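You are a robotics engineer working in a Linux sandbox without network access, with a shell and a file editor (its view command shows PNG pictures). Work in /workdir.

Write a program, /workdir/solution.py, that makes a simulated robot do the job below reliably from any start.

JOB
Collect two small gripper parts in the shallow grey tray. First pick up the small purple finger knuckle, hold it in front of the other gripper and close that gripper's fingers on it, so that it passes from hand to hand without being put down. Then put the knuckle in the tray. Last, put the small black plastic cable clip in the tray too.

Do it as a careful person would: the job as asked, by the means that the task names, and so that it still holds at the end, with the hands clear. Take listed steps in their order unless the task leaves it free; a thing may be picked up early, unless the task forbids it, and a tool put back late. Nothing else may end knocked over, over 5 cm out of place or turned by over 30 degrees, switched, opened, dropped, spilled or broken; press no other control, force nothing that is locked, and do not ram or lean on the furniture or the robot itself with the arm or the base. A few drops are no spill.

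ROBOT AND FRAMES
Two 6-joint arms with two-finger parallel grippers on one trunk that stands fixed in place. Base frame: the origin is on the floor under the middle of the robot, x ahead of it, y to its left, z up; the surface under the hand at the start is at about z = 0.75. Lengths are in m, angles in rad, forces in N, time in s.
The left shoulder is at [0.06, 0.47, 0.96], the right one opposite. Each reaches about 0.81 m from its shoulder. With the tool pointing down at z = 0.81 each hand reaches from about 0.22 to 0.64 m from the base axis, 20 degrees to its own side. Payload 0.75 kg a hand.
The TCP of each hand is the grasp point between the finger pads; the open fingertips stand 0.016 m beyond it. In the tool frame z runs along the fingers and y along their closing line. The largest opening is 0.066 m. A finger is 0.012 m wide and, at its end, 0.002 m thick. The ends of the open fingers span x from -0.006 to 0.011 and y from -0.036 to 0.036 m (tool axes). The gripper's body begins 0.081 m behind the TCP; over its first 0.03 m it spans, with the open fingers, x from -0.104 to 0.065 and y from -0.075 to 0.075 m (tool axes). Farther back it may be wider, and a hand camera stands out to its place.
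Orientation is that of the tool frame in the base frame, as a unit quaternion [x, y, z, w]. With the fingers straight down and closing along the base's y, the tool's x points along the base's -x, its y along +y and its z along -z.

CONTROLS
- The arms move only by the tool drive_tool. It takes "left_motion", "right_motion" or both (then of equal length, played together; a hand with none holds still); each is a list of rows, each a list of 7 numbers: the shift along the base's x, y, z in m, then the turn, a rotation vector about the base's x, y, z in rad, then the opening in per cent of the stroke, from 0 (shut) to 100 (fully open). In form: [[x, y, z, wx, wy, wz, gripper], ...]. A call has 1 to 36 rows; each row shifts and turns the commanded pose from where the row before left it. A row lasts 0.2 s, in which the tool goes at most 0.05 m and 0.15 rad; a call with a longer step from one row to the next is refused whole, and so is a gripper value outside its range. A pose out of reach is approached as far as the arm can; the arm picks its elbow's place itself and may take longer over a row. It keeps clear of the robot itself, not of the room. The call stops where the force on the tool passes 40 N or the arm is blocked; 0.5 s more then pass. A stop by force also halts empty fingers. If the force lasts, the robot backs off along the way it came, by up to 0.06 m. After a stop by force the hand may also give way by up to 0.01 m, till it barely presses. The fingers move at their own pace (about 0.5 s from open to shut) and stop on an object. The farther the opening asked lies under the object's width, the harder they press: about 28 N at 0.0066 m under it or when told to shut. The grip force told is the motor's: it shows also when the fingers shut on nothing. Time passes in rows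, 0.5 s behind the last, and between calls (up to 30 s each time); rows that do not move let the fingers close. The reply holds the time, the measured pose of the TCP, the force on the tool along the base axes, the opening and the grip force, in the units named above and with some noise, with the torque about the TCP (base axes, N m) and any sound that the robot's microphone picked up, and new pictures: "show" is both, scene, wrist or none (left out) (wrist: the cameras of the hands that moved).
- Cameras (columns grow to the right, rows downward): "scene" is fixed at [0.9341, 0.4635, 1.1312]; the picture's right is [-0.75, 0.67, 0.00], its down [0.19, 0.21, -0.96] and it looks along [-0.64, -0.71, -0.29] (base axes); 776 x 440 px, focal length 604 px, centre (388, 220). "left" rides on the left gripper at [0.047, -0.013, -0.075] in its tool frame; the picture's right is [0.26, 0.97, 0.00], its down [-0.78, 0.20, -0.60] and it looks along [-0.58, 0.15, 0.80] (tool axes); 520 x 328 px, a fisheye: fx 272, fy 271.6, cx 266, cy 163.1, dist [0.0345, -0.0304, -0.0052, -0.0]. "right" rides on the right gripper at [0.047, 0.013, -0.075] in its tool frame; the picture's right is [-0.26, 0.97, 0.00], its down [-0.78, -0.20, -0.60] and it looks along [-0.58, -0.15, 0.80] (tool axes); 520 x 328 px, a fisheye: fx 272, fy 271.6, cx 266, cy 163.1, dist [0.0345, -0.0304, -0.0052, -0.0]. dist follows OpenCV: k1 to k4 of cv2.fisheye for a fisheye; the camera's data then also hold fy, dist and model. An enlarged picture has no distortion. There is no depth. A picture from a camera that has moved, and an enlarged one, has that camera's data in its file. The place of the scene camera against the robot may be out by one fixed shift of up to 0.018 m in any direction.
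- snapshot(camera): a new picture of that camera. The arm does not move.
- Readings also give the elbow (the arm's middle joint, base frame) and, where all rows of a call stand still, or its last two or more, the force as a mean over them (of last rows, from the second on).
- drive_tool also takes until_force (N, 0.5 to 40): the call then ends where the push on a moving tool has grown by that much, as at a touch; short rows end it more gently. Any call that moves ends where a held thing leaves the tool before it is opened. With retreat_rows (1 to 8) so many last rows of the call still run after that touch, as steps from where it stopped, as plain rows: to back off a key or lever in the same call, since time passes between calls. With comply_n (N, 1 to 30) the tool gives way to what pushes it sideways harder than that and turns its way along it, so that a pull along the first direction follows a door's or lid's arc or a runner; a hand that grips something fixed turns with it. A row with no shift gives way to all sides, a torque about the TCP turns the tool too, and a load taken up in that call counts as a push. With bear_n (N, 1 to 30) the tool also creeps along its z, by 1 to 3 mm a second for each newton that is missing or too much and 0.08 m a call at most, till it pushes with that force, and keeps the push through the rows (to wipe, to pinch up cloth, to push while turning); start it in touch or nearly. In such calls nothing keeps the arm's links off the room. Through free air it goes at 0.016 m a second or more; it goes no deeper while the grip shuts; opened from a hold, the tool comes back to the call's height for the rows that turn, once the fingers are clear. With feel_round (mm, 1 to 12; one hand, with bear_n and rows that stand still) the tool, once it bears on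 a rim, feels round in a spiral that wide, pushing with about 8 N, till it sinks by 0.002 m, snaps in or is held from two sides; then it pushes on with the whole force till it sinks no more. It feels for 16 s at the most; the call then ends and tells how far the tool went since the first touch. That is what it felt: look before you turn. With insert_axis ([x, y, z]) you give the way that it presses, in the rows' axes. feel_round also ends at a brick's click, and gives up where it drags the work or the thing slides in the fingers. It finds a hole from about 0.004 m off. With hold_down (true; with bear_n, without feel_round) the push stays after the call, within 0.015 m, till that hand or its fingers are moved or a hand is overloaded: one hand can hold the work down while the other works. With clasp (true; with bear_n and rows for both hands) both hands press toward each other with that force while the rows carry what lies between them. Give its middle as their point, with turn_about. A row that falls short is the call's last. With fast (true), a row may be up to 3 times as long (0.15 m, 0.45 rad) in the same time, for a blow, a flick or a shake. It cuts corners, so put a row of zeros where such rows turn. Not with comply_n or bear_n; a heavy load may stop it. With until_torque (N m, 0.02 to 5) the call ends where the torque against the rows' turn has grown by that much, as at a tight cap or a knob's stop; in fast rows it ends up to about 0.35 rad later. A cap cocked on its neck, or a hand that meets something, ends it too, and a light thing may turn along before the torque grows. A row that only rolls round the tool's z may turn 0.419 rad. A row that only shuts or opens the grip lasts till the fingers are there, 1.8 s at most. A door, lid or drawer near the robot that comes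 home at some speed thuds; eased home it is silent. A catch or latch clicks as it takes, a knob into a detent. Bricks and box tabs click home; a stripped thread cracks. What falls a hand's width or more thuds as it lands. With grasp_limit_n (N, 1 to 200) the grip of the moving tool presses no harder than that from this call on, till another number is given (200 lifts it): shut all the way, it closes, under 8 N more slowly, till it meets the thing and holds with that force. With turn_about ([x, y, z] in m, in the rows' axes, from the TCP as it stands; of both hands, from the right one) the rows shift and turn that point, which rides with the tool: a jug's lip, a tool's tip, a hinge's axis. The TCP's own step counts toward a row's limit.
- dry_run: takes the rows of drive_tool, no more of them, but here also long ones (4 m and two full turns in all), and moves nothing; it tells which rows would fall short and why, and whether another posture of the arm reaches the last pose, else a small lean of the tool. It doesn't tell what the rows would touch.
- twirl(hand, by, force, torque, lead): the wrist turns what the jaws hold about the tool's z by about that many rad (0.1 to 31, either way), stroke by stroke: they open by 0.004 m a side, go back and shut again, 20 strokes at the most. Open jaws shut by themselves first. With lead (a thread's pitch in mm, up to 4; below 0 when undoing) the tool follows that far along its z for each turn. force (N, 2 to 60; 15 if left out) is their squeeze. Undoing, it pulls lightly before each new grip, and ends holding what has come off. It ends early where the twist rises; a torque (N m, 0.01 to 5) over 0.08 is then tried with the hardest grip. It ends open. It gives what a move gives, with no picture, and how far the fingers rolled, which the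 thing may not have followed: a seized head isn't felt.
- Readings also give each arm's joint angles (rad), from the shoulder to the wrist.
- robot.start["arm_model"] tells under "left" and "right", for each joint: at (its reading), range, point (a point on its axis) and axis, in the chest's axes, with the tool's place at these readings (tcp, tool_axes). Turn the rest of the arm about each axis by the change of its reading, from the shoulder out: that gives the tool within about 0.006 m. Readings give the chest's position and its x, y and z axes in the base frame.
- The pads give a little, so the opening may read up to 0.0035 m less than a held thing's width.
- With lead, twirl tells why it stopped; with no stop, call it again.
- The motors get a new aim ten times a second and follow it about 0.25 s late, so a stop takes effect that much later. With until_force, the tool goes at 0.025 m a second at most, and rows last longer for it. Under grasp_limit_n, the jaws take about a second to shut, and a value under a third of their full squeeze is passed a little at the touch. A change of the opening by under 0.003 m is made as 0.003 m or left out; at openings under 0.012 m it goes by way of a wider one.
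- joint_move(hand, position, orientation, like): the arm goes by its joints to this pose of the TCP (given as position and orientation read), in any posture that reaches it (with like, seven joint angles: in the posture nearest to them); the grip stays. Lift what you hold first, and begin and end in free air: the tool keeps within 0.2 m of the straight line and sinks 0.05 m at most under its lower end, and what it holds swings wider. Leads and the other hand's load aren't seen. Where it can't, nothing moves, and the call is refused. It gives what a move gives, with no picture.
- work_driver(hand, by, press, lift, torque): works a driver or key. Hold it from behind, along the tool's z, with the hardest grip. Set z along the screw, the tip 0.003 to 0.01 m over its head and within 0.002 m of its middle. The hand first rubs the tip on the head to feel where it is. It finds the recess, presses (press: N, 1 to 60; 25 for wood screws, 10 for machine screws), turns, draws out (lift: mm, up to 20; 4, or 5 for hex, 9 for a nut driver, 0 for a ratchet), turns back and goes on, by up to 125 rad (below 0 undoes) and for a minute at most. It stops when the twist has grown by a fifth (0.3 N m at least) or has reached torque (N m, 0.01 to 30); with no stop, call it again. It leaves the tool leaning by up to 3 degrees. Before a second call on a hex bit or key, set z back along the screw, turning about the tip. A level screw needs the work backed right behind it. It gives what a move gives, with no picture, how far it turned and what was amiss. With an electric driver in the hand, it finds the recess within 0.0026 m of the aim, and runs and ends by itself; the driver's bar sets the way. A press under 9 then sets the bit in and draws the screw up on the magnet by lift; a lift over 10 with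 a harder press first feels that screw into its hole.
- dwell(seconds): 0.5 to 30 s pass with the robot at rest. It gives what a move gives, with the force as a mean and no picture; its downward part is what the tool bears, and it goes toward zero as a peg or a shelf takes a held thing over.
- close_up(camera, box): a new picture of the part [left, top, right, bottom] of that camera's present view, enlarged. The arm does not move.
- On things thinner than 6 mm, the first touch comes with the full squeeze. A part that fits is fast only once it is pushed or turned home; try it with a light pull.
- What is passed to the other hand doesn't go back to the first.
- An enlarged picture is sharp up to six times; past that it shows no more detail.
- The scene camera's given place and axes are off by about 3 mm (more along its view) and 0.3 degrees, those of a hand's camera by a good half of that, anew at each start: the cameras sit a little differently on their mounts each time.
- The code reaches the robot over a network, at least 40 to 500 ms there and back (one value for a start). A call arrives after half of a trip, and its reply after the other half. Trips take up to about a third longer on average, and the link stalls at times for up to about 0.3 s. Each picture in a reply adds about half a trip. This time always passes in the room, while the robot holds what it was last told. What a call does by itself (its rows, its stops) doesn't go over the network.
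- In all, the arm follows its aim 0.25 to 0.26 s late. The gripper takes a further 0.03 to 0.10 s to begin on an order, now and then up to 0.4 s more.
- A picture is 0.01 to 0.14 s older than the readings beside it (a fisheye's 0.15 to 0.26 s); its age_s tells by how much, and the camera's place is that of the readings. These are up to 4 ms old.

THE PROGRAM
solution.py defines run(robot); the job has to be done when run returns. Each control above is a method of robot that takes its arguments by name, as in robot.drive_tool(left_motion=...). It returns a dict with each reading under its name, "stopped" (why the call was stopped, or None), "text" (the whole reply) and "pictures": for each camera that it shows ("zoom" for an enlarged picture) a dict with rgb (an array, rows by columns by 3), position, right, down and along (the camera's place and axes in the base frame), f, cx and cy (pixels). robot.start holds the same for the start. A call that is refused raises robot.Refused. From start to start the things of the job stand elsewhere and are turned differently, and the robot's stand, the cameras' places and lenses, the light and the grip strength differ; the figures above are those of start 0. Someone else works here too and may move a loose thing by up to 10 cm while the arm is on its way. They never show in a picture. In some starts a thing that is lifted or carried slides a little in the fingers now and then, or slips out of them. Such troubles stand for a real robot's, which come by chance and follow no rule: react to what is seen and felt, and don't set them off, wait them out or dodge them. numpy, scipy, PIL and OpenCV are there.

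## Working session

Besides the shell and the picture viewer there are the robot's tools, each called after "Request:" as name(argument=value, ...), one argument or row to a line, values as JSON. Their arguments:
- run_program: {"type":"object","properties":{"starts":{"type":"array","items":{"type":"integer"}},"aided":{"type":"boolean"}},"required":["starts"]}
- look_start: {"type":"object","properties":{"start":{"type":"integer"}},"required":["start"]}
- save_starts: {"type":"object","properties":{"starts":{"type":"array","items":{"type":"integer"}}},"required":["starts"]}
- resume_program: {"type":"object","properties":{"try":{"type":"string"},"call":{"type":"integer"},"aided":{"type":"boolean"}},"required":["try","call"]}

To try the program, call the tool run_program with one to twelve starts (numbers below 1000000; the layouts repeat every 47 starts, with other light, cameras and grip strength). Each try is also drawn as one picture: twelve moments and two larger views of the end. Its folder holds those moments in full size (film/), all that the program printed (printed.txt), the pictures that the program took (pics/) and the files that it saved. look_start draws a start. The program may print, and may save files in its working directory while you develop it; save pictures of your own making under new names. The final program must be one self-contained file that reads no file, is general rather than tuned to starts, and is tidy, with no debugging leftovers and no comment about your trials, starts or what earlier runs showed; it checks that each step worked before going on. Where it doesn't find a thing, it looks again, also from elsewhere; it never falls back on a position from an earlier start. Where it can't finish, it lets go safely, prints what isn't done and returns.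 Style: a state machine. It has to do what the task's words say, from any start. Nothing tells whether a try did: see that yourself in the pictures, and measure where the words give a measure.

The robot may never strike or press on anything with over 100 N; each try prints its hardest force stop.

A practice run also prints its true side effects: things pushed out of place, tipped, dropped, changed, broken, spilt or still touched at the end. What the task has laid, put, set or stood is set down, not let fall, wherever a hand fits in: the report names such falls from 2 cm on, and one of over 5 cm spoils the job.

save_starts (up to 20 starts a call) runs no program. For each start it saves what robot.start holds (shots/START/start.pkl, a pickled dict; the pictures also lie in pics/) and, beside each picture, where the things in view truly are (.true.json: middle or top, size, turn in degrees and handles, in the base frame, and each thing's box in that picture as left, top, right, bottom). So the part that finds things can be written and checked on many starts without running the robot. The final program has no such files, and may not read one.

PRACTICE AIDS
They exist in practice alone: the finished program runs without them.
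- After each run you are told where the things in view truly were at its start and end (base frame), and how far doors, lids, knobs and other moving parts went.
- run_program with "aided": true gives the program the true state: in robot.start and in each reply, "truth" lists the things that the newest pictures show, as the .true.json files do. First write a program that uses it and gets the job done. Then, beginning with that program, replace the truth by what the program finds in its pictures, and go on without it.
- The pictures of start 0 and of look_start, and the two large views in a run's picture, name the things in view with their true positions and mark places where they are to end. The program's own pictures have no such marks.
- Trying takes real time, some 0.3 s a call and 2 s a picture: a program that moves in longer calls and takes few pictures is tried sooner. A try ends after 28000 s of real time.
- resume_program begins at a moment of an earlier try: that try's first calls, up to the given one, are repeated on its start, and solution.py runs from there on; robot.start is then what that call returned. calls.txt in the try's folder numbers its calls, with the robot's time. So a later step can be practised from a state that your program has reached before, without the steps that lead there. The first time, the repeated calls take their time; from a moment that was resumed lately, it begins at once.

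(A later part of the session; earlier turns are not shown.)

Request:
run_program(
  starts=[12,22,13,9,11,3],
)

```text
start 12: the program ran to its end; ended at 133 s after 81 calls; force stops 0; side effects: none; picture: runs/008_start12/film.png
truly, at the start (base frame, m): small purple finger knuckle middle [0.446, -0.121, 0.756], turned -34.0 degrees; parts tray middle [0.559, -0.262, 0.76], turned -159.0 degrees; black cable clip middle [0.341, -0.051, 0.755], turned -31.0 degrees; boom signal wire middle [0.585, -0.483, 0.98]; large stepper motor shaft middle [0.346, -0.283, 0.809], turned to 0.0 degrees (shut 0.0, open 360.0); boom servo wire middle [0.597, -0.488, 0.966]; boom forearm middle [0.567, -0.558, 1.056], turned to 0.0 degrees (shut 0.0, open 25.0); boom video cable middle [0.631, -0.494, 0.98]; large stepper motor middle [0.345, -0.279, 0.775], turned 110.0 degrees; boom upper link middle [0.562, -0.589, 0.987], turned to -0.0 degrees (shut 0.0, open 20.0); camera head middle [0.693, -0.414, 1.034], turned to 0.0 degrees (shut 0.0, open 40.0); camera head lead middle [0.676, -0.462, 1.01]; yellow motor strap middle [0.398, -0.288, 0.752], turned 63.0 degrees; lens focus ring middle [0.722, -0.377, 1.041], turned to 0.0 degrees (shut 0.0, open 120.0); brown prototype board middle [0.4, -0.212, 0.752], turned 59.0 degrees; boom turntable middle [0.607, -0.499, 0.852], turned to -0.0 degrees (shut 0.0, open 20.0)
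truly, at the end (base frame, m): small purple finger knuckle middle [0.589, -0.249, 0.76], turned -160.0 degrees; parts tray middle [0.559, -0.262, 0.76], turned -159.0 degrees; black cable clip middle [0.544, -0.267, 0.759], turned 22.0 degrees; large stepper motor shaft middle [0.346, -0.283, 0.809], turned to 0.0 degrees (shut 0.0, open 360.0); large stepper motor middle [0.345, -0.279, 0.775], turned 110.0 degrees; yellow motor strap middle [0.398, -0.288, 0.752], turned 63.0 degrees; brown prototype board middle [0.4, -0.212, 0.752], turned 59.0 degrees; boom signal wire middle [0.585, -0.483, 0.98]; boom servo wire middle [0.597, -0.488, 0.966]; boom forearm middle [0.567, -0.558, 1.056], turned to 0.0 degrees (shut 0.0, open 25.0); boom upper link middle [0.562, -0.589, 0.987], turned to -0.0 degrees (shut 0.0, open 20.0); boom video cable middle [0.631, -0.494, 0.98]; boom turntable middle [0.607, -0.499, 0.852], turned to -0.0 degrees (shut 0.0, open 20.0); camera head middle [0.693, -0.414, 1.034], turned to 0.0 degrees (shut 0.0, open 40.0); lens focus ring middle [0.722, -0.377, 1.041], turned to 0.0 degrees (shut 0.0, open 120.0); press ram middle [0.74, 0.34, 0.903], slid to 0.0 (shut 0.0, open 0.034)
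truly, parts that move: large stepper motor shaft turns from 0 (shut) to 360 (open) degrees: 0 at the start, 0 to 0 on the way, 0 at the end; boom forearm turns from 0 (shut) to 25 (open) degrees: 0 at the start, 0 to 0 on the way, 0 at the end; boom upper link turns from 0 (shut) to 20 (open) degrees: -0 at the start, -0 to -0 on the way, -0 at the end; camera head turns from 0 (shut) to 40 (open) degrees: 0 at the start, 0 to 0 on the way, 0 at the end; lens focus ring turns from 0 (shut) to 120 (open) degrees: 0 at the start, 0 to 0 on the way, 0 at the end; boom turntable turns from 0 (shut) to 20 (open) degrees: -0 at the start, -0 to -0 on the way, -0 at the end; press ram slides from 0 (shut) to 34 (open) mm: 0 at the start, 0 to 0 on the way, 0 at the end; gear motor shaft turns from 0 (shut) to 360 (open) degrees: 0 at the start, 0 to 0 on the way, 0 at the end
Done: the knuckle has passed from hand to hand, and it and the clip lie in the tray.

start 22: the program ran to its end; ended at 166 s after 97 calls; force stops 0; side effects: none; picture: runs/008_start22/film.png
truly, at the start (base frame, m): small purple finger knuckle middle [0.452, -0.104, 0.756], turned 72.0 degrees; parts tray middle [0.577, -0.12, 0.76], turned 120.0 degrees; black cable clip middle [0.463, -0.161, 0.755], turned -85.0 degrees; large stepper motor shaft middle [0.346, -0.283, 0.809], turned to 0.0 degrees (shut 0.0, open 360.0); large stepper motor middle [0.345, -0.279, 0.775], turned 110.0 degrees; brown prototype board middle [0.4, -0.211, 0.752], turned 59.0 degrees; yellow motor strap middle [0.398, -0.287, 0.752], turned 63.0 degrees; boom signal wire middle [0.585, -0.483, 0.98]; boom servo wire middle [0.597, -0.488, 0.966]; camera head middle [0.693, -0.414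, 1.034], turned to 0.0 degrees (shut 0.0, open 40.0); boom forearm middle [0.567, -0.558, 1.056], turned to 0.0 degrees (shut 0.0, open 25.0); boom video cable middle [0.631, -0.494, 0.98]; lens focus ring middle [0.722, -0.377, 1.041], turned to 0.0 degrees (shut 0.0, open 120.0); camera head lead middle [0.677, -0.462, 1.01]; boom upper link middle [0.562, -0.589, 0.987], turned to -0.0 degrees (shut 0.0, open 20.0); boom turntable middle [0.607, -0.499, 0.852], turned to -0.0 degrees (shut 0.0, open 20.0)
truly, at the end (base frame, m): small purple finger knuckle middle [0.577, -0.094, 0.76], turned 36.0 degrees; parts tray middle [0.577, -0.12, 0.76], turned 120.0 degrees; black cable clip middle [0.585, -0.143, 0.759], turned -150.0 degrees; large stepper motor shaft middle [0.346, -0.283, 0.809], turned to 0.0 degrees (shut 0.0, open 360.0); large stepper motor middle [0.345, -0.279, 0.775], turned 110.0 degrees; yellow motor strap middle [0.398, -0.287, 0.752], turned 63.0 degrees; brown prototype board middle [0.4, -0.211, 0.752], turned 59.0 degrees; boom signal wire middle [0.585, -0.483, 0.98]; boom servo wire middle [0.597, -0.488, 0.966]; boom forearm middle [0.567, -0.558, 1.056], turned to 0.0 degrees (shut 0.0, open 25.0); boom upper link middle [0.562, -0.589, 0.987], turned to -0.0 degrees (shut 0.0, open 20.0); press lever middle [0.666, 0.38, 1.031], turned to -0.0 degrees (shut 0.0, open 125.0); boom video cable middle [0.631, -0.494, 0.98]; boom turntable middle [0.607, -0.499, 0.852], turned to -0.0 degrees (shut 0.0, open 20.0); camera head middle [0.693, -0.414, 1.034], turned to 0.0 degrees (shut 0.0, open 40.0); lens focus ring middle [0.722, -0.377, 1.041], turned to 0.0 degrees (shut 0.0, open 120.0)
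truly, parts that move: large stepper motor shaft turns from 0 (shut) to 360 (open) degrees: 0 at the start, 0 to 0 on the way, 0 at the end; camera head turns from 0 (shut) to 40 (open) degrees: 0 at the start, 0 to 0 on the way, 0 at the end; boom forearm turns from 0 (shut) to 25 (open) degrees: 0 at the start, 0 to 0 on the way, 0 at the end; lens focus ring turns from 0 (shut) to 120 (open) degrees: 0 at the start, 0 to 0 on the way, 0 at the end; boom upper link turns from 0 (shut) to 20 (open) degrees: -0 at the start, -0 to -0 on the way, -0 at the end; boom turntable turns from 0 (shut) to 20 (open) degrees: -0 at the start, -0 to -0 on the way, -0 at the end; press lever turns from 0 (shut) to 125 (open) degrees: -0 at the start, -0 to -0 on the way, -0 at the end; press ram slides from 0 (shut) to 34 (open) mm: 0 at the start, 0 to 0 on the way, 0 at the end
pick_clip: the cable clip is no longer where it was
Done: the knuckle has passed from hand to hand, and it and the clip lie in the tray.

start 13: the program ran to its end; ended at 155 s after 96 calls; force stops 0; side effects: none; picture: runs/008_start13/film.png
truly, at the start (base frame, m): small purple finger knuckle middle [0.405, -0.073, 0.756], turned -144.0 degrees; parts tray middle [0.647, -0.128, 0.76], turned 74.0 degrees; black cable clip middle [0.316, -0.189, 0.755], turned 36.0 degrees; large stepper motor shaft middle [0.346, -0.283, 0.809], turned to 0.0 degrees (shut 0.0, open 360.0); large stepper motor middle [0.345, -0.279, 0.775], turned 110.0 degrees; brown prototype board middle [0.4, -0.211, 0.752], turned 59.0 degrees; yellow motor strap middle [0.398, -0.287, 0.752], turned 63.0 degrees; boom signal wire middle [0.585, -0.483, 0.98]; boom servo wire middle [0.597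, -0.488, 0.966]; boom forearm middle [0.567, -0.558, 1.056], turned to 0.0 degrees (shut 0.0, open 25.0); boom video cable middle [0.631, -0.494, 0.98]; camera head middle [0.693, -0.414, 1.034], turned to 0.0 degrees (shut 0.0, open 40.0); camera head lead middle [0.677, -0.462, 1.01]; lens focus ring middle [0.722, -0.377, 1.041], turned to 0.0 degrees (shut 0.0, open 120.0); boom upper link middle [0.562, -0.589, 0.987], turned to -0.0 degrees (shut 0.0, open 20.0); boom turntable middle [0.607, -0.499, 0.852], turned to -0.0 degrees (shut 0.0, open 20.0)
truly, at the end (base frame, m): small purple finger knuckle middle [0.653, -0.145, 0.76], turned -151.0 degrees; parts tray middle [0.647, -0.128, 0.76], turned 74.0 degrees; black cable clip middle [0.636, -0.103, 0.759], turned -5.0 degrees; large stepper motor shaft middle [0.346, -0.283, 0.809], turned to 0.0 degrees (shut 0.0, open 360.0); large stepper motor middle [0.345, -0.279, 0.775], turned 110.0 degrees; yellow motor strap middle [0.398, -0.287, 0.752], turned 63.0 degrees; brown prototype board middle [0.4, -0.211, 0.752], turned 59.0 degrees; boom signal wire middle [0.585, -0.483, 0.98]; boom servo wire middle [0.597, -0.488, 0.966]; boom forearm middle [0.567, -0.558, 1.056], turned to 0.0 degrees (shut 0.0, open 25.0); press lever middle [0.666, 0.38, 1.031], turned to -0.0 degrees (shut 0.0, open 125.0); boom upper link middle [0.562, -0.589, 0.987], turned to -0.0 degrees (shut 0.0, open 20.0); boom video cable middle [0.631, -0.494, 0.98]; boom turntable middle [0.607, -0.499, 0.852], turned to -0.0 degrees (shut 0.0, open 20.0); camera head middle [0.693, -0.414, 1.034], turned to 0.0 degrees (shut 0.0, open 40.0); lens focus ring middle [0.722, -0.377, 1.041], turned to 0.0 degrees (shut 0.0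, open 120.0)
truly, parts that move: large stepper motor shaft turns from 0 (shut) to 360 (open) degrees: 0 at the start, 0 to 0 on the way, 0 at the end; boom forearm turns from 0 (shut) to 25 (open) degrees: 0 at the start, 0 to 0 on the way, 0 at the end; camera head turns from 0 (shut) to 40 (open) degrees: 0 at the start, 0 to 0 on the way, 0 at the end; lens focus ring turns from 0 (shut) to 120 (open) degrees: 0 at the start, 0 to 0 on the way, 0 at the end; boom upper link turns from 0 (shut) to 20 (open) degrees: -0 at the start, -0 to -0 on the way, -0 at the end; boom turntable turns from 0 (shut) to 20 (open) degrees: -0 at the start, -0 to -0 on the way, -0 at the end; press lever turns from 0 (shut) to 125 (open) degrees: -0 at the start, -0 to -0 on the way, -0 at the end; press ram slides from 0 (shut) to 34 (open) mm: 0 at the start, 0 to 0 on the way, 0 at the end
pick_clip: the cable clip is no longer where it was
Done: the knuckle has passed from hand to hand, and it and the clip lie in the tray.

start 9: the program ran to its end; ended at 130 s after 82 calls; force stops 0; side effects: none; picture: runs/008_start9/film.png
truly, at the start (base frame, m): small purple finger knuckle middle [0.301, 0.151, 0.756], turned 163.0 degrees; parts tray middle [0.546, 0.091, 0.76], turned -68.0 degrees; black cable clip middle [0.266, 0.027, 0.755], turned 155.0 degrees; large stepper motor shaft middle [0.296, -0.183, 0.809], turned to 0.0 degrees (shut 0.0, open 360.0); large stepper motor middle [0.295, -0.179, 0.775], turned 110.0 degrees; brown prototype board middle [0.35, -0.112, 0.752], turned 59.0 degrees; yellow motor strap middle [0.348, -0.188, 0.752], turned 63.0 degrees; press lever middle [0.616, 0.48, 1.031], turned to -0.0 degrees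 (shut 0.0, open 125.0); press ram middle [0.69, 0.44, 0.903], slid to 0.0 (shut 0.0, open 0.034); boom signal wire middle [0.535, -0.383, 0.98]; boom servo wire middle [0.547, -0.388, 0.966]; camera head middle [0.643, -0.314, 1.034], turned to 0.0 degrees (shut 0.0, open 40.0)
truly, at the end (base frame, m): small purple finger knuckle middle [0.57, 0.066, 0.76], turned -40.0 degrees; parts tray middle [0.546, 0.091, 0.76], turned -69.0 degrees; black cable clip middle [0.535, 0.119, 0.759], turned 146.0 degrees; large stepper motor shaft middle [0.296, -0.183, 0.809], turned to 0.0 degrees (shut 0.0, open 360.0); boom signal wire middle [0.535, -0.383, 0.98]; boom servo wire middle [0.547, -0.388, 0.966]; boom forearm middle [0.517, -0.458, 1.056], turned to 0.0 degrees (shut 0.0, open 25.0); large stepper motor middle [0.295, -0.179, 0.775], turned 110.0 degrees; boom upper link middle [0.512, -0.489, 0.987], turned to -0.0 degrees (shut 0.0, open 20.0); yellow motor strap middle [0.348, -0.188, 0.752], turned 63.0 degrees; boom video cable middle [0.581, -0.394, 0.98]; boom turntable middle [0.557, -0.399, 0.852], turned to -0.0 degrees (shut 0.0, open 20.0); camera head lead middle [0.626, -0.362, 1.01]; brown prototype board middle [0.35, -0.112, 0.752], turned 59.0 degrees; camera head middle [0.643, -0.314, 1.034], turned to 0.0 degrees (shut 0.0, open 40.0); lens focus ring middle [0.672, -0.277, 1.041], turned to 0.0 degrees (shut 0.0, open 120.0)
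truly, parts that move: large stepper motor shaft turns from 0 (shut) to 360 (open) degrees: 0 at the start, 0 to 0 on the way, 0 at the end; press lever turns from 0 (shut) to 125 (open) degrees: -0 at the start, -0 to -0 on the way, -0 at the end; press ram slides from 0 (shut) to 34 (open) mm: 0 at the start, 0 to 0 on the way, 0 at the end; camera head turns from 0 (shut) to 40 (open) degrees: 0 at the start, 0 to 0 on the way, 0 at the end; lens focus ring turns from 0 (shut) to 120 (open) degrees: 0 at the start, 0 to 0 on the way, 0 at the end; boom turntable turns from 0 (shut) to 20 (open) degrees: -0 at the start, -0 to -0 on the way, -0 at the end; boom forearm turns from 0 (shut) to 25 (open) degrees: 0 at the start, 0 to 0 on the way, 0 at the end; boom upper link turns from 0 (shut) to 20 (open) degrees: -0 at the start, -0 to -0 on the way, -0 at the end
Done: the knuckle has passed from hand to hand, and it and the clip lie in the tray.

start 11: the program ran to its end; ended at 233 s after 155 calls; force stops 1, the hardest at 40 N; side effects: none; picture: runs/008_start11/film.png
truly, at the start (base frame, m): small purple finger knuckle middle [0.457, 0.144, 0.756], turned -14.0 degrees; parts tray middle [0.654, -0.097, 0.76], turned -153.0 degrees; black cable clip middle [0.318, -0.195, 0.755], turned -50.0 degrees; large stepper motor shaft middle [0.346, -0.283, 0.809], turned to 0.0 degrees (shut 0.0, open 360.0); large stepper motor middle [0.345, -0.279, 0.775], turned 110.0 degrees; yellow motor strap middle [0.398, -0.288, 0.752], turned 63.0 degrees; brown prototype board middle [0.4, -0.212, 0.752], turned 59.0 degrees; boom signal wire middle [0.585, -0.483, 0.98]; boom servo wire middle [0.597, -0.488, 0.966]; boom video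 cable middle [0.631, -0.494, 0.98]; camera head middle [0.693, -0.414, 1.034], turned to 0.0 degrees (shut 0.0, open 40.0); camera head lead middle [0.676, -0.462, 1.01]; boom forearm middle [0.567, -0.558, 1.056], turned to 0.0 degrees (shut 0.0, open 25.0); lens focus ring middle [0.722, -0.377, 1.041], turned to 0.0 degrees (shut 0.0, open 120.0); boom turntable middle [0.607, -0.499, 0.852], turned to -0.0 degrees (shut 0.0, open 20.0); boom upper link middle [0.562, -0.589, 0.987], turned to -0.0 degrees (shut 0.0, open 20.0)
truly, at the end (base frame, m): small purple finger knuckle middle [0.465, 0.141, 0.756], turned -114.0 degrees; parts tray middle [0.654, -0.097, 0.76], turned -153.0 degrees; black cable clip middle [0.318, -0.195, 0.755], turned -50.0 degrees; brown prototype board middle [0.4, -0.212, 0.752], turned 59.0 degrees; mug middle [0.82, 0.16, 0.797], turned 60.0 degrees; press lever middle [0.666, 0.38, 1.031], turned to -0.0 degrees (shut 0.0, open 125.0); press ram middle [0.74, 0.34, 0.903], slid to 0.0 (shut 0.0, open 0.034); yellow motor strap middle [0.398, -0.288, 0.752], turned 63.0 degrees; large stepper motor middle [0.345, -0.279, 0.775], turned 110.0 degrees; large stepper motor shaft middle [0.346, -0.283, 0.809], turned to 0.0 degrees (shut 0.0, open 360.0)
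truly, parts that move: large stepper motor shaft turns from 0 (shut) to 360 (open) degrees: 0 at the start, 0 to 0 on the way, 0 at the end; camera head turns from 0 (shut) to 40 (open) degrees: 0 at the start, 0 to 0 on the way, 0 at the end; boom forearm turns from 0 (shut) to 25 (open) degrees: 0 at the start, 0 to 0 on the way, 0 at the end; lens focus ring turns from 0 (shut) to 120 (open) degrees: 0 at the start, 0 to 0 on the way, 0 at the end; boom turntable turns from 0 (shut) to 20 (open) degrees: -0 at the start, -0 to -0 on the way, -0 at the end; boom upper link turns from 0 (shut) to 20 (open) degrees: -0 at the start, -0 to -0 on the way, -0 at the end; press lever turns from 0 (shut) to 125 (open) degrees: -0 at the start, -0 to -0 on the way, -0 at the end; press ram slides from 0 (shut) to 34 (open) mm: 0 at the start, 0 to 0 on the way, 0 at the end
place_knuckle: the tray does not keep its place
place_knuckle: the tray does not keep its place
place_knuckle: the tray does not keep its place
place_knuckle: the tray does not keep its place
place_knuckle: the tray does not keep its place
place_knuckle: the tray does not keep its place
place_knuckle: the tray does not keep its place
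give_up: the right arm was stopped: stopped in row 6 (right hand): the force on the tool passed its limit at 40 N (the readings are from after the stop); the commanded pose is now the measured one
Not done: putting the knuckle in the tray; putting the cable clip in the tray

start 3: the program ran to its end; ended at 148 s after 99 calls; force stops 0; side effects: none; picture: runs/008_start3/film.png
truly, at the start (base frame, m): small purple finger knuckle middle [0.485, 0.119, 0.756], turned 22.0 degrees; parts tray middle [0.55, -0.028, 0.76], turned 102.0 degrees; black cable clip middle [0.3, -0.007, 0.755], turned 173.0 degrees; large stepper motor shaft middle [0.346, -0.183, 0.809], turned to 0.0 degrees (shut 0.0, open 360.0); large stepper motor middle [0.345, -0.179, 0.775], turned 110.0 degrees; yellow motor strap middle [0.398, -0.188, 0.752], turned 63.0 degrees; brown prototype board middle [0.4, -0.112, 0.752], turned 59.0 degrees; boom signal wire middle [0.585, -0.383, 0.98]; boom servo wire middle [0.597, -0.388, 0.966]; press lever middle [0.666, 0.48, 1.031], turned to -0.0 degrees (shut 0.0, open 125.0); boom video cable middle [0.631, -0.394, 0.98]; boom turntable middle [0.607, -0.399, 0.852], turned to -0.0 degrees (shut 0.0, open 20.0); camera head middle [0.693, -0.314, 1.034], turned to 0.0 degrees (shut 0.0, open 40.0); boom forearm middle [0.567, -0.458, 1.056], turned to 0.0 degrees (shut 0.0, open 25.0); camera head lead middle [0.676, -0.362, 1.01]; press ram middle [0.74, 0.44, 0.903], slid to 0.0 (shut 0.0, open 0.034)
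truly, at the end (base frame, m): small purple finger knuckle middle [0.558, -0.002, 0.76], turned -126.0 degrees; parts tray middle [0.554, -0.024, 0.76], turned 102.0 degrees; black cable clip middle [0.561, -0.058, 0.759], turned -142.0 degrees; large stepper motor shaft middle [0.346, -0.183, 0.809], turned to 0.0 degrees (shut 0.0, open 360.0); large stepper motor middle [0.345, -0.179, 0.775], turned 110.0 degrees; boom signal wire middle [0.585, -0.383, 0.98]; yellow motor strap middle [0.398, -0.188, 0.752], turned 63.0 degrees; boom servo wire middle [0.597, -0.388, 0.966]; boom forearm middle [0.567, -0.458, 1.056], turned to 0.0 degrees (shut 0.0, open 25.0); boom upper link middle [0.562, -0.489, 0.987], turned to -0.0 degrees (shut 0.0, open 20.0); brown prototype board middle [0.4, -0.112, 0.752], turned 59.0 degrees; boom video cable middle [0.631, -0.394, 0.98]; boom turntable middle [0.607, -0.399, 0.852], turned to -0.0 degrees (shut 0.0, open 20.0); camera head lead middle [0.676, -0.362, 1.01]; camera head middle [0.693, -0.314, 1.034], turned to 0.0 degrees (shut 0.0, open 40.0); grey motor cable middle [0.619, -0.496, 0.816]
truly, parts that move: large stepper motor shaft turns from 0 (shut) to 360 (open) degrees: 0 at the start, 0 to 0 on the way, 0 at the end; press lever turns from 0 (shut) to 125 (open) degrees: -0 at the start, -0 to -0 on the way, -0 at the end; boom turntable turns from 0 (shut) to 20 (open) degrees: -0 at the start, -0 to -0 on the way, -0 at the end; camera head turns from 0 (shut) to 40 (open) degrees: 0 at the start, 0 to 0 on the way, 0 at the end; boom forearm turns from 0 (shut) to 25 (open) degrees: 0 at the start, 0 to 0 on the way, 0 at the end; press ram slides from 0 (shut) to 34 (open) mm: 0 at the start, 0 to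 0 on the way, 0 at the end; boom upper link turns from 0 (shut) to 20 (open) degrees: -0 at the start, -0 to -0 on the way, -0 at the end
place_knuckle: the tray does not keep its place
Done: the knuckle has passed from hand to hand, and it and the clip lie in the tray.
```

```bash
cd /workdir && wc -l dev/src/*.py && cat dev/src/1_geometry.py
```

```text
  170 dev/src/1_geometry.py
  355 dev/src/2_vision.py
  251 dev/src/3_arm.py
  365 dev/src/4_job.py
 1141 total
"""Pass the purple knuckle from hand to hand, then put it and the black cable clip in the grey tray.

Poses are 4x4 matrices in the base frame (m, rad). The arms' readings are some millimetres and
degrees off, so every approach is steered by the hand's own camera: the outline of the thing in
the picture is matched with a model of its shape, which tells where it lies from the fingertips.
"""
from collections import Counter
from dataclasses import dataclass, replace
from enum import Enum
from functools import cached_property

import cv2
import numpy as np
from scipy.ndimage import gaussian_filter1d, map_coordinates
from scipy.spatial.transform import Rotation

MM = 0.001
DEG = np.pi / 180
TABLE_Z = 0.75
CLUTTER_Z = 0.82  # Travelling hands stay above the low things on the bench.


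class Setback(Exception):
    """A step has not worked."""


# ------------------------------------------------------------------------------------------ poses


def shift(x=0.0, y=0.0, z=0.0):
    offset = np.stack(np.broadcast_arrays(x, y, z), -1)
    pose = np.tile(np.eye(4), offset.shape[:-1] + (1, 1))
    pose[..., :3, 3] = offset
    return pose


def turn(axis, angle):
    i, j = {"x": (1, 2), "y": (2, 0), "z": (0, 1)}[axis]
    pose = np.tile(np.eye(4), np.shape(angle) + (1, 1))
    pose[..., i, i] = pose[..., j, j] = np.cos(angle)
    pose[..., j, i] = np.sin(angle)
    pose[..., i, j] = -np.sin(angle)
    return pose


def make_pose(position, axes):
    pose = shift(*position)
    pose[:3, :3] = axes
    return pose


def place_of(pose):
    return pose[..., :3, 3]


def axes_of(pose):
    return pose[..., :3, :3]


def inverse(pose):
    return np.linalg.inv(pose)


def transform(pose, points):
    return np.atleast_2d(points) @ np.swapaxes(axes_of(pose), -1, -2) + pose[..., None, :3, 3]


def turn_between(first, second):
    """The rotation vector, in the base's axes, that turns one pose's axes into the other's."""
    return Rotation.from_matrix(axes_of(second) @ np.swapaxes(axes_of(first), -1, -2)).as_rotvec()


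def length(vector):
    return np.linalg.norm(vector, axis=-1)


def combinations(*choices):
    return [grid.ravel() for grid in np.meshgrid(*choices, indexing="ij")]


def excess(value, limit, scale):
    """A cost that is zero up to the limit and one at a scale's distance beyond it."""
    return (np.maximum(value - limit, 0) / scale) ** 2


DOWN = turn("y", np.pi)


# ----------------------------------------------------------------------------------------- shapes


def rounded_block(x, half_length, half_width, radius, bottom, top, bevel=0.0):
    """The corner points of a convex block with rounded upright edges, from sizes in mm."""
    angles = np.concatenate([np.linspace(k, k + 1, 8 if radius else 1) for k in range(4)]) * np.pi / 2
    corners = np.repeat([(1, 1), (-1, 1), (-1, -1), (1, -1)], len(angles) // 4, axis=0)
    half = np.array([half_length, half_width])
    ring = corners * (half - radius) + radius * np.c_[np.cos(angles), np.sin(angles)]
    inset = ring * (1 - bevel / half)
    layers = (inset, bottom), (ring, bottom + bevel), (ring, top - bevel), (inset, top)
    points = np.vstack([np.c_[layer + [x, 0], np.full(len(layer), z)] for layer, z in layers])
    return np.unique(points, axis=0) * MM


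@dataclass
class Shape:
    """A thing as it lies: the origin is on the surface under it, x along its length, z up."""

    pieces: list  # Convex sets of points.
    grips: tuple = ()  # The x of the places where it can be gripped across y.

    def __post_init__(self):
        self.points = np.vstack(self.pieces)
        self.size = np.ptp(self.points, axis=0)
        self.middle = np.array([0, 0, self.size[2] / 2])

    def tipped(self, rotation):
        points = transform(rotation, self.points)
        low, high = points.min(0), points.max(0)
        settle = shift(0, -(low[1] + high[1]) / 2, -low[2]) @ rotation
        return Shape([transform(settle, piece) for piece in self.pieces], self.grips)


def knuckle_shapes():
    """Two round bosses, one of them forked, joined by a waist: lying flat, and on its side."""
    pieces = [rounded_block(-9, 7, 7, 7, 0, 12, 0.5), rounded_block(-4.5, 4.5, 4.8, 0, 0, 12, 0.5)]
    for prong in (0, 3.3), (8.7, 12):
        pieces += [rounded_block(9, 7, 7, 7, *prong, 0.5), rounded_block(0, 9, 4.8, 0, *prong, 0.5)]
    flat = Shape(pieces, (-9 * MM, 9 * MM))
    return [flat, flat.tipped(turn("x", 90 * DEG))]


def clip_shapes():
    """A plate with a tube across it: on the plate, on either side, and on its back."""
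    tube = rounded_block(5, 4.5, 4.5, 4.5, -6, 6, 0.6)[:, [0, 2, 1]] + [0, 0, 5.1 * MM]
    flat = Shape([rounded_block(0, 13, 6, 3.6, 0, 3, 0.6), tube], (4 * MM,))
    tumbles = turn("x", 90 * DEG), turn("x", -90 * DEG), turn("y", -21 * DEG) @ turn("x", np.pi)
    return [flat] + [flat.tipped(rotation) for rotation in tumbles]


def finger_pieces(gap, height=28 * MM):
    """The ends of both fingers; the origin is midway between their tips, the axes are the tool's."""
    return [
        np.array([(x, side * (gap / 2 + y), -back)
                  for back in (0, height)
                  for x in (-4.9 * MM - 0.34 * back, 4.9 * MM + 0.19 * back)
                  for y in (0.09 * back, 1.8 * MM + 0.48 * back)])
        for side in (1, -1)
    ]


TRAY = Shape([rounded_block(0, 75, 50, 10, 0, 20, 1.5)])
TRAY_INSIDE = np.array([72, 47]) * MM
TRAY_FLOOR = 4 * MM


@dataclass
class Sighting:
    shape: Shape
    pose: np.ndarray
    match: float = 0.0  # From 0 to 1: how well the shape explains the outline seen.

    @property
    def middle(self):
        return transform(self.pose, self.shape.middle)[0]

    def on_table(self):
        """The same thing, level and at the table's height."""
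        x, y, _ = place_of(self.pose)
        yaw = np.arctan2(self.pose[1, 0], self.pose[0, 0])
        return replace(self, pose=shift(x, y, TABLE_Z) @ turn("z", yaw))
```

```bash
cd /workdir && cat dev/src/2_vision.py
```

```text
# --------------------------------------------------------------------------------------- pictures

WOOD = np.array([195, 150, 80], np.float32)  # Pictures are balanced to give the bench this colour.


class Lens:
    """A pinhole or fisheye camera at one place."""

    def __init__(self, picture, pose=None):
        left, _, right = np.linalg.svd(np.c_[picture["right"], picture["down"], picture["along"]])
        self.pose = make_pose(picture["position"], left @ right) if pose is None else pose
        self.origin = place_of(self.pose)
        self.focal = np.array([picture["f"], picture.get("fy", picture["f"])])
        self.centre = np.array([picture["cx"], picture["cy"]])
        self.distortion = picture["dist"] if picture.get("model") == "fisheye" else None
        self.size = np.array(picture["rgb"].shape[1::-1])

    def stretch(self, angle):
        return 1 + sum(k * angle ** (2 * n + 2) for n, k in enumerate(self.distortion))

    def pixels(self, points):
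        local = transform(inverse(self.pose), points)
        across = np.maximum(length(local[:, :2]), 1e-9)
        angle = np.minimum(np.arctan2(across, local[:, 2]), 80 * DEG)
        radius = np.tan(angle) if self.distortion is None else angle * self.stretch(angle)
        return self.centre + self.focal * local[:, :2] * (radius / across)[:, None]

    def rays(self, pixels):
        flat = (np.atleast_2d(pixels) - self.centre) / self.focal
        radius = np.maximum(length(flat), 1e-9)
        angle = np.arctan(radius)
        if self.distortion is not None:
            for _ in range(8):
                angle = radius / self.stretch(angle)
        return np.c_[flat * (np.sin(angle) / radius)[:, None], np.cos(angle)] @ axes_of(self.pose).T

    def at_height(self, pixel, z):
        ray = self.rays(pixel)[0]
        return self.origin + ray * (z - self.origin[2]) / min(ray[2], -1e-3)

    def shows(self, pixels, margin=0):
        return np.all((pixels >= margin) & (pixels < self.size - margin), axis=-1)

    def pixel_size(self, point):
        return length(point - self.origin) / self.focal[0]

    def silhouette(self, pieces, pose):
        mask = np.zeros(self.size[::-1], np.uint8)
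        for piece in pieces:
            corners = transform(pose, piece)
            corners = np.vstack([corners, (corners + np.roll(corners, len(corners) // 2, 0)) / 2])
            cv2.fillConvexPoly(mask, cv2.convexHull(self.pixels(corners).astype(np.int32)), 1)
        return mask > 0


class View(Lens):
    """A picture with balanced colours; `hidden` marks where the hand's own fingers are."""

    def __init__(self, picture, gain):
        super().__init__(picture)
        blur = 0.6 if self.focal[0] < 750 else 1.1
        self.rgb = cv2.GaussianBlur(picture["rgb"].astype(np.float32), (0, 0), blur) * gain
        self.red, self.green, self.blue = cv2.split(self.rgb)
        self.hidden = np.zeros(self.red.shape, bool)

    def sample(self, image, pixels):
        """The image's values at the pixels, and zero outside it."""
        column, row = np.clip(pixels, 0, self.size - 1).astype(int).T
        return image[row, column] * self.shows(pixels)

    def purple(self):
        return (self.red + self.blue) / 2 - self.green > 0.06 * (self.green + 20)

    def black(self):
        """Dark and without colour, unlike a shadow on wood."""
        light = np.percentile(self.green, 80)
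        dark = (3 * self.red - 2 * self.blue < 0.74 * light) & (self.green < 0.36 * light)
        tinted = cv2.blur(np.minimum(self.red, self.blue) - self.green, (3, 3)) > 4
        return dark & ~grow(tinted, 3)

    @cached_property
    def brownness(self):
        """About 0.1 inside the tray, 0.3 on its outer walls and 0.7 on wood, in light or shade."""
        return ((self.red - self.blue) / (self.red + self.blue + 1)
                + 2 * (self.red - self.green) / (self.red + self.green + 1))

    def grey(self, limit=0.25):
        return (self.brownness > -0.2) & (self.brownness < limit) & (self.green > 35)

    def wood(self):
        return (self.brownness > 0.55) & (self.red > 60)


def colour_gain(picture):
    """The gains that give the bench its standard colour in this camera's pictures."""
    view = View(picture, 1)
    bench = np.c_[(*combinations(np.linspace(0.3, 0.7, 40), np.linspace(-0.4, 0.4, 60), [TABLE_Z]),)]
    pixels = view.pixels(bench)
    column, row = pixels[view.shows(pixels)].astype(int).T
    colours = view.rgb[row, column] if len(row) > 100 else view.rgb.reshape(-1, 3)
    warmth = colours[:, 0] - colours[:, 2]
    return WOOD / np.median(colours[warmth >= 0.6 * np.percentile(warmth, 90)], axis=0)


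def grow(mask, radius):
    size = 2 * int(np.ceil(radius)) + 1
    return cv2.dilate(mask.astype(np.uint8), cv2.getStructuringElement(cv2.MORPH_ELLIPSE, (size, size))) > 0


def blobs(mask, smallest):
    """The connected parts of a mask, with their holes filled, and their outlines."""
    for contour in cv2.findContours(mask.astype(np.uint8), cv2.RETR_EXTERNAL, cv2.CHAIN_APPROX_NONE)[0]:
        if cv2.contourArea(contour) >= smallest:
            yield contour[:, 0]


def filled(contour, view):
    return cv2.fillPoly(np.zeros(view.red.shape, np.uint8), [contour], 1) > 0


def edge_rays(view, contour, background=None, channels=None, count=240):
    """Rays through the edges along a contour, where it borders on the given background."""
    points = gaussian_filter1d(contour.astype(float), 1.5, axis=0, mode="wrap")
    along = np.roll(points, -2, 0) - np.roll(points, 2, 0)
    outward = np.c_[-along[:, 1], along[:, 0]] / np.maximum(length(along), 1e-6)[:, None]
    keep = view.shows(points, 3) & ~view.sample(view.hidden, points + 3 * outward)
    if background is not None:
        keep &= view.sample(background, points + 4 * outward)
    chosen = np.flatnonzero(keep)[:: 1 + keep.sum() // count]
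    points, outward = points[chosen], outward[chosen]

    steps = np.linspace(-1, 1, 17) * (2.5 if view.focal[0] < 750 else 5)
    column, row = np.moveaxis(points[:, None] + steps[:, None] * outward[:, None], -1, 0)
    profiles = np.array([map_coordinates(channel, [row, column], order=1, mode="nearest")
                         for channel in channels or (view.red, view.green, view.blue)])
    change = np.sum(np.diff(profiles) ** 2, axis=0)
    change = np.maximum(change - 0.4 * change.max(axis=1, keepdims=True), 1e-9)
    offset = change @ (steps[1:] + steps[:-1]) / 2 / change.sum(axis=1)
    return view.rays(points + offset[:, None] * outward + 0.5)


# ------------------------------------------------------------------------------- matching outlines

LYING = np.array([0.05, 0.05, 0.02, 0.06, 0.06, 1.0])  # How far a guess may be off: shift and turn.
HELD = np.array([0.02, 0.02, 0.02, 0.15, 0.15, 0.15])
FINGERS = np.array([3 * MM, 3 * MM, 3 * MM, 1e-4, 1e-4, 1e-4])


def outline_gaps(shape, pose, origin, rays):
    """By how much each ray misses the shape's outline (m), and how that changes with the pose."""
    forward = transform(pose, shape.middle)[0] - origin
    distance = length(forward)
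    forward /= distance
    sideways = np.cross(forward, np.eye(3)[np.argmin(abs(forward))])
    sideways /= length(sideways)
    frame = np.array([sideways, np.cross(forward, sideways), forward])

    def flatten(local):
        return distance * local[:, :2] / np.maximum(local[:, 2:], 0.05 * length(local)[:, None])

    seen = flatten(rays @ frame.T)
    gaps, normals, touches = np.full(len(rays), np.inf), np.zeros((len(rays), 2)), np.ones((len(rays), 3))
    for piece in shape.pieces:
        local = (transform(pose, piece) - origin) @ frame.T
        flat = flatten(local)
        first = cv2.convexHull((flat / MM).astype(np.float32), returnPoints=False)[:, 0]
        edges = np.roll(flat[first], -1, 0) - flat[first]
        sizes = np.maximum(length(edges), 1e-12)
        outward = np.c_[edges[:, 1], -edges[:, 0]] / sizes[:, None]
        beyond = seen @ outward.T - np.sum(outward * flat[first], axis=1)
        beyond[:, sizes < 1e-7] = -np.inf
        nearer = beyond.max(axis=1) < gaps
        edge = beyond.argmax(axis=1)[nearer]
        share = np.sum((seen[nearer] - flat[first[edge]]) * edges[edge], axis=1) / sizes[edge] ** 2
        share = np.clip(share, 0, 1)[:, None]
        gaps[nearer], normals[nearer] = beyond.max(axis=1)[nearer], outward[edge]
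        touches[nearer] = (1 - share) * local[first[edge]] + share * local[np.roll(first, -1)[edge]]

    depth = np.maximum(touches[:, 2:], 0.01)
    push = distance * np.c_[normals, -np.sum(normals * touches[:, :2] / depth, axis=1)] / depth @ frame
    return gaps, -np.c_[push, np.cross(touches @ frame + origin - place_of(pose), push)]


def fit_outline(view, rays, guess, slack, rounds=24):
    """Shift and turn the guess till its outline follows the rays, heedless of stray ones."""
    shape, pose = guess.shape, guess.pose
    noise = max(0.7 * view.pixel_size(guess.middle), 0.12 * MM)
    scales = np.geomspace(max(shape.size[0] / 8, noise), noise, rounds - rounds // 6)
    damping = 1 / np.repeat([shape.size[0] / 3, 0.3], 3) ** 2
    for scale in np.r_[scales, [noise] * (rounds // 6)]:
        gaps, slopes = outline_gaps(shape, pose, view.origin, rays)
        weighted = slopes.T * (1 + (gaps / scale) ** 2) ** -1.5 / (3 * scale) ** 2
        drift = np.r_[place_of(pose) - place_of(guess.pose), turn_between(guess.pose, pose)]
        step = -np.linalg.solve(weighted @ slopes + np.diag(slack ** -2 + damping),
                                weighted @ gaps + drift / slack ** 2)
        pose = make_pose(place_of(pose) + step[:3], Rotation.from_rotvec(step[3:]).as_matrix() @ axes_of(pose))
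    gaps, _ = outline_gaps(shape, pose, view.origin, rays)
    return Sighting(shape, pose, float(np.mean(1 / (1 + (gaps / (2.5 * noise)) ** 2))))


def overlap(view, mask, sighting):
    """How much of the mask and the sighting's silhouette coincide, from 0 to 1."""
    model = view.silhouette(sighting.shape.pieces, sighting.pose) & ~view.hidden
    return np.sum(model & mask) / max(np.sum(model | mask), 1)


def on_bench(point):
    return 0.19 < point[0] < 0.78 and abs(point[1]) < 0.55


# ---------------------------------------------------------------------------------- finding things


@dataclass
class Part:
    name: str
    shapes: list  # The ways that it can lie.
    colour: object  # The method of View that marks its pixels.

    def contours(self, view, point):
        """Outlines of this part's colour, and of about the size that it would have at the point."""
        size = self.shapes[0].size / view.pixel_size(point)
        mask = self.colour(view) & ~view.hidden
        return [contour for contour in blobs(mask, 0.3 * size[1] * size[2])
                if np.ptp(contour, axis=0).max() < 2 * size[0] and view.shows(contour, 1).all()]

    def candidates(self, view):
        """Places on the bench where this part may be, the likeliest first."""
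        found = []
        for contour in blobs(self.colour(view) & ~view.hidden, 4):
            point = view.at_height(contour.mean(axis=0), TABLE_Z + 6 * MM)
            if not on_bench(point):
                continue
            size = self.shapes[0].size / view.pixel_size(point)
            oddness = abs(np.log((cv2.contourArea(contour) + len(contour) / 2) / (0.6 * size[0] * size[1])))
            if oddness < 1.5 and np.ptp(contour, axis=0).max() < 2 * size[0]:
                blob = filled(contour, view)
                around = grow(blob, 2 + size[1] / 2) & ~grow(blob, 2)
                bare = np.mean(view.green[around] > 70)
                if bare > 0.5:
                    found.append((oddness + 4 * (1 - bare), point))
        return [point for _, point in sorted(found, key=lambda entry: entry[0])]

    def recognise(self, view, point):
        """The part lying near the point in an enlarged picture, in whichever way, or None."""
        best = None
        for contour in self.contours(view, point)[:4]:
            rays = edge_rays(view, contour)
            if len(rays) < 30:
                continue
            middle = view.at_height(contour.mean(axis=0), point[2])
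            for shape in self.shapes:
                guesses = shift(*(middle - shape.middle)) @ turn("z", np.arange(0, 360, 45) * DEG)
                rough = [fit_outline(view, rays[::3], Sighting(shape, pose), LYING, 10) for pose in guesses]
                for start in sorted(rough, key=lambda fit: -fit.match)[:2]:
                    level = start.on_table().pose @ shift(z=start.pose[2, 3] - TABLE_Z)
                    fit = fit_outline(view, rays, Sighting(shape, level), LYING)
                    fit.match *= overlap(view, filled(contour, view), fit)
                    if abs(fit.pose[2, 3] - TABLE_Z) < 0.04 and (best is None or fit.match > best.match + 0.02):
                        best = fit
                if best and best.match > 0.8:
                    return best
        return best if best and best.match > 0.55 else None

    def follow(self, view, expected, slack):
        """The part lying about as expected in an enlarged picture, or None."""
        contours = self.contours(view, expected.middle)
        if not contours:
            return None
        pixel = view.pixels(expected.middle)[0]
        contour = min(contours, key=lambda contour: length(contour.mean(axis=0) - pixel) / len(contour))
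        rays = edge_rays(view, contour)
        if len(rays) < 30:
            return None
        centred = view.origin + view.rays(contour.mean(axis=0))[0] * length(expected.middle - view.origin)
        fits = [fit_outline(view, rays, replace(expected, pose=shift(*offset) @ expected.pose), slack)
                for offset in (np.zeros(3), centred - expected.middle)]
        best = max(fits, key=lambda fit: fit.match)
        return best if best.match > 0.45 and overlap(view, filled(contour, view), best) > 0.5 else None


KNUCKLE = Part("knuckle", knuckle_shapes(), View.purple)
CLIP = Part("cable clip", clip_shapes(), View.black)


def tray_guess(view):
    """The place and turn on the bench where a grey rectangle on wood matches best."""
    cell = 6 * MM
    xs, ys = np.arange(0.15, 0.9, cell), np.arange(-0.6, 0.6, cell)
    pixels = view.pixels(np.c_[(*combinations(xs, ys, [TABLE_Z + 12 * MM]),)])
    evidence = view.sample(view.grey().astype(np.float32) - view.wood(), pixels).reshape(len(xs), -1)
    offsets = np.stack(np.meshgrid(*[np.arange(-20, 21) * cell] * 2, indexing="ij"), -1)
    yaws, scores = np.arange(0, 180, 10) * DEG, []
    for yaw in yaws:
        outside = np.max(abs(offsets @ turn("z", yaw)[:2, :2]) - TRAY.size[:2] / 2, axis=-1)
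        inner, rim = outside < 0, (outside > 8 * MM) & (outside < 28 * MM)
        scores.append(cv2.filter2D(evidence, -1, inner / inner.sum() - rim / rim.sum(), borderType=cv2.BORDER_CONSTANT))
    scores = np.array(scores) * (xs < 0.75)[:, None]
    yaw, row, column = np.unravel_index(scores.argmax(), scores.shape)
    return Sighting(TRAY, shift(xs[row], ys[column], TABLE_Z) @ turn("z", yaws[yaw]))


def rim_seen(view, pose):
    """The share of a tray's rim that shows in the picture as grey with wood beyond."""
    angles = np.arange(0, 360, 5) * DEG
    around = np.c_[np.cos(angles), np.sin(angles)]
    rim = around / np.max(abs(around), axis=1, keepdims=True) * TRAY.size[:2] / 2

    def shown(mask, scale, z):
        return view.sample(mask, view.pixels(transform(pose, np.c_[scale * rim, np.full(len(rim), z)])))

    beyond = shown(view.wood(), 1.15, 0) | shown(view.wood(), 1.15, TRAY.size[2])
    return np.mean(shown(view.grey(), 0.9, TRAY.size[2]) & beyond)


def recognise_tray(view, expected=None):
    """The tray in a whole picture, or None."""
    grey, wood, fits = view.grey(), view.wood(), []
    for guess in filter(None, (expected, tray_guess(view))):
        region = view.silhouette(TRAY.pieces, guess.pose)
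        near = view.grey(0.5) & grow(region, 0.03 / view.pixel_size(guess.middle))
        rays = np.vstack([np.empty((0, 3))] + [
            edge_rays(view, contour, wood, [np.clip(view.brownness, 0.25, 0.7)])
            for contour in blobs(near, 150) if np.any(region & grey & filled(contour, view))])
        if len(rays) < 60:
            continue
        fit = fit_outline(view, rays, guess, LYING * [1, 1, 0.5, 1, 1, 1])
        inside = view.silhouette([TRAY.points[TRAY.points[:, 2] > TRAY.middle[2]]], fit.pose)
        fit.match *= np.sum(inside & grey) / max(np.sum(inside & (view.green > 60)), np.sum(inside & grey), 1)
        unmoved = expected is not None and length(fit.middle - expected.middle) < 0.025
        least_match, least_rim = (0.65, 0.2) if unmoved else (0.78, 0.55)
        if (fit.match > least_match and rim_seen(view, fit.pose) > least_rim
                and on_bench(fit.middle) and abs(fit.pose[2, 3] - TABLE_Z) < 0.035):
            if expected is not None and fit.pose[:3, 0] @ expected.pose[:3, 0] < 0:
                fit.pose = fit.pose @ turn("z", np.pi)
            fits.append(fit)
    return max(fits, key=lambda fit: fit.match, default=None)


def find_fingers(view, expected, gap):
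    """The true pose of the fingertips in an enlarged picture from their hand, or None."""
    shape = Shape(finger_pieces(gap))
    shape.middle = np.zeros(3)
    view.hidden[:] = False
    dark = view.red < 0.45 * np.percentile(view.red, 85)
    bright = view.red > 0.55 * np.percentile(view.red, 85)
    rays = np.vstack([np.empty((0, 3))] + [edge_rays(view, contour, bright, count=5000) for contour in blobs(dark, 500)])
    tips = transform(expected, [(0, gap / 2, 0), (0, -gap / 2, 0)]) - view.origin
    near = [rays[rays @ tip / length(tip) > np.cos(0.13)][::3] for tip in tips]
    if min(map(len, near)) < 35:
        return None
    fit = fit_outline(view, np.vstack(near), Sighting(shape, expected), FINGERS)
    return fit if fit.match > 0.7 else None
```

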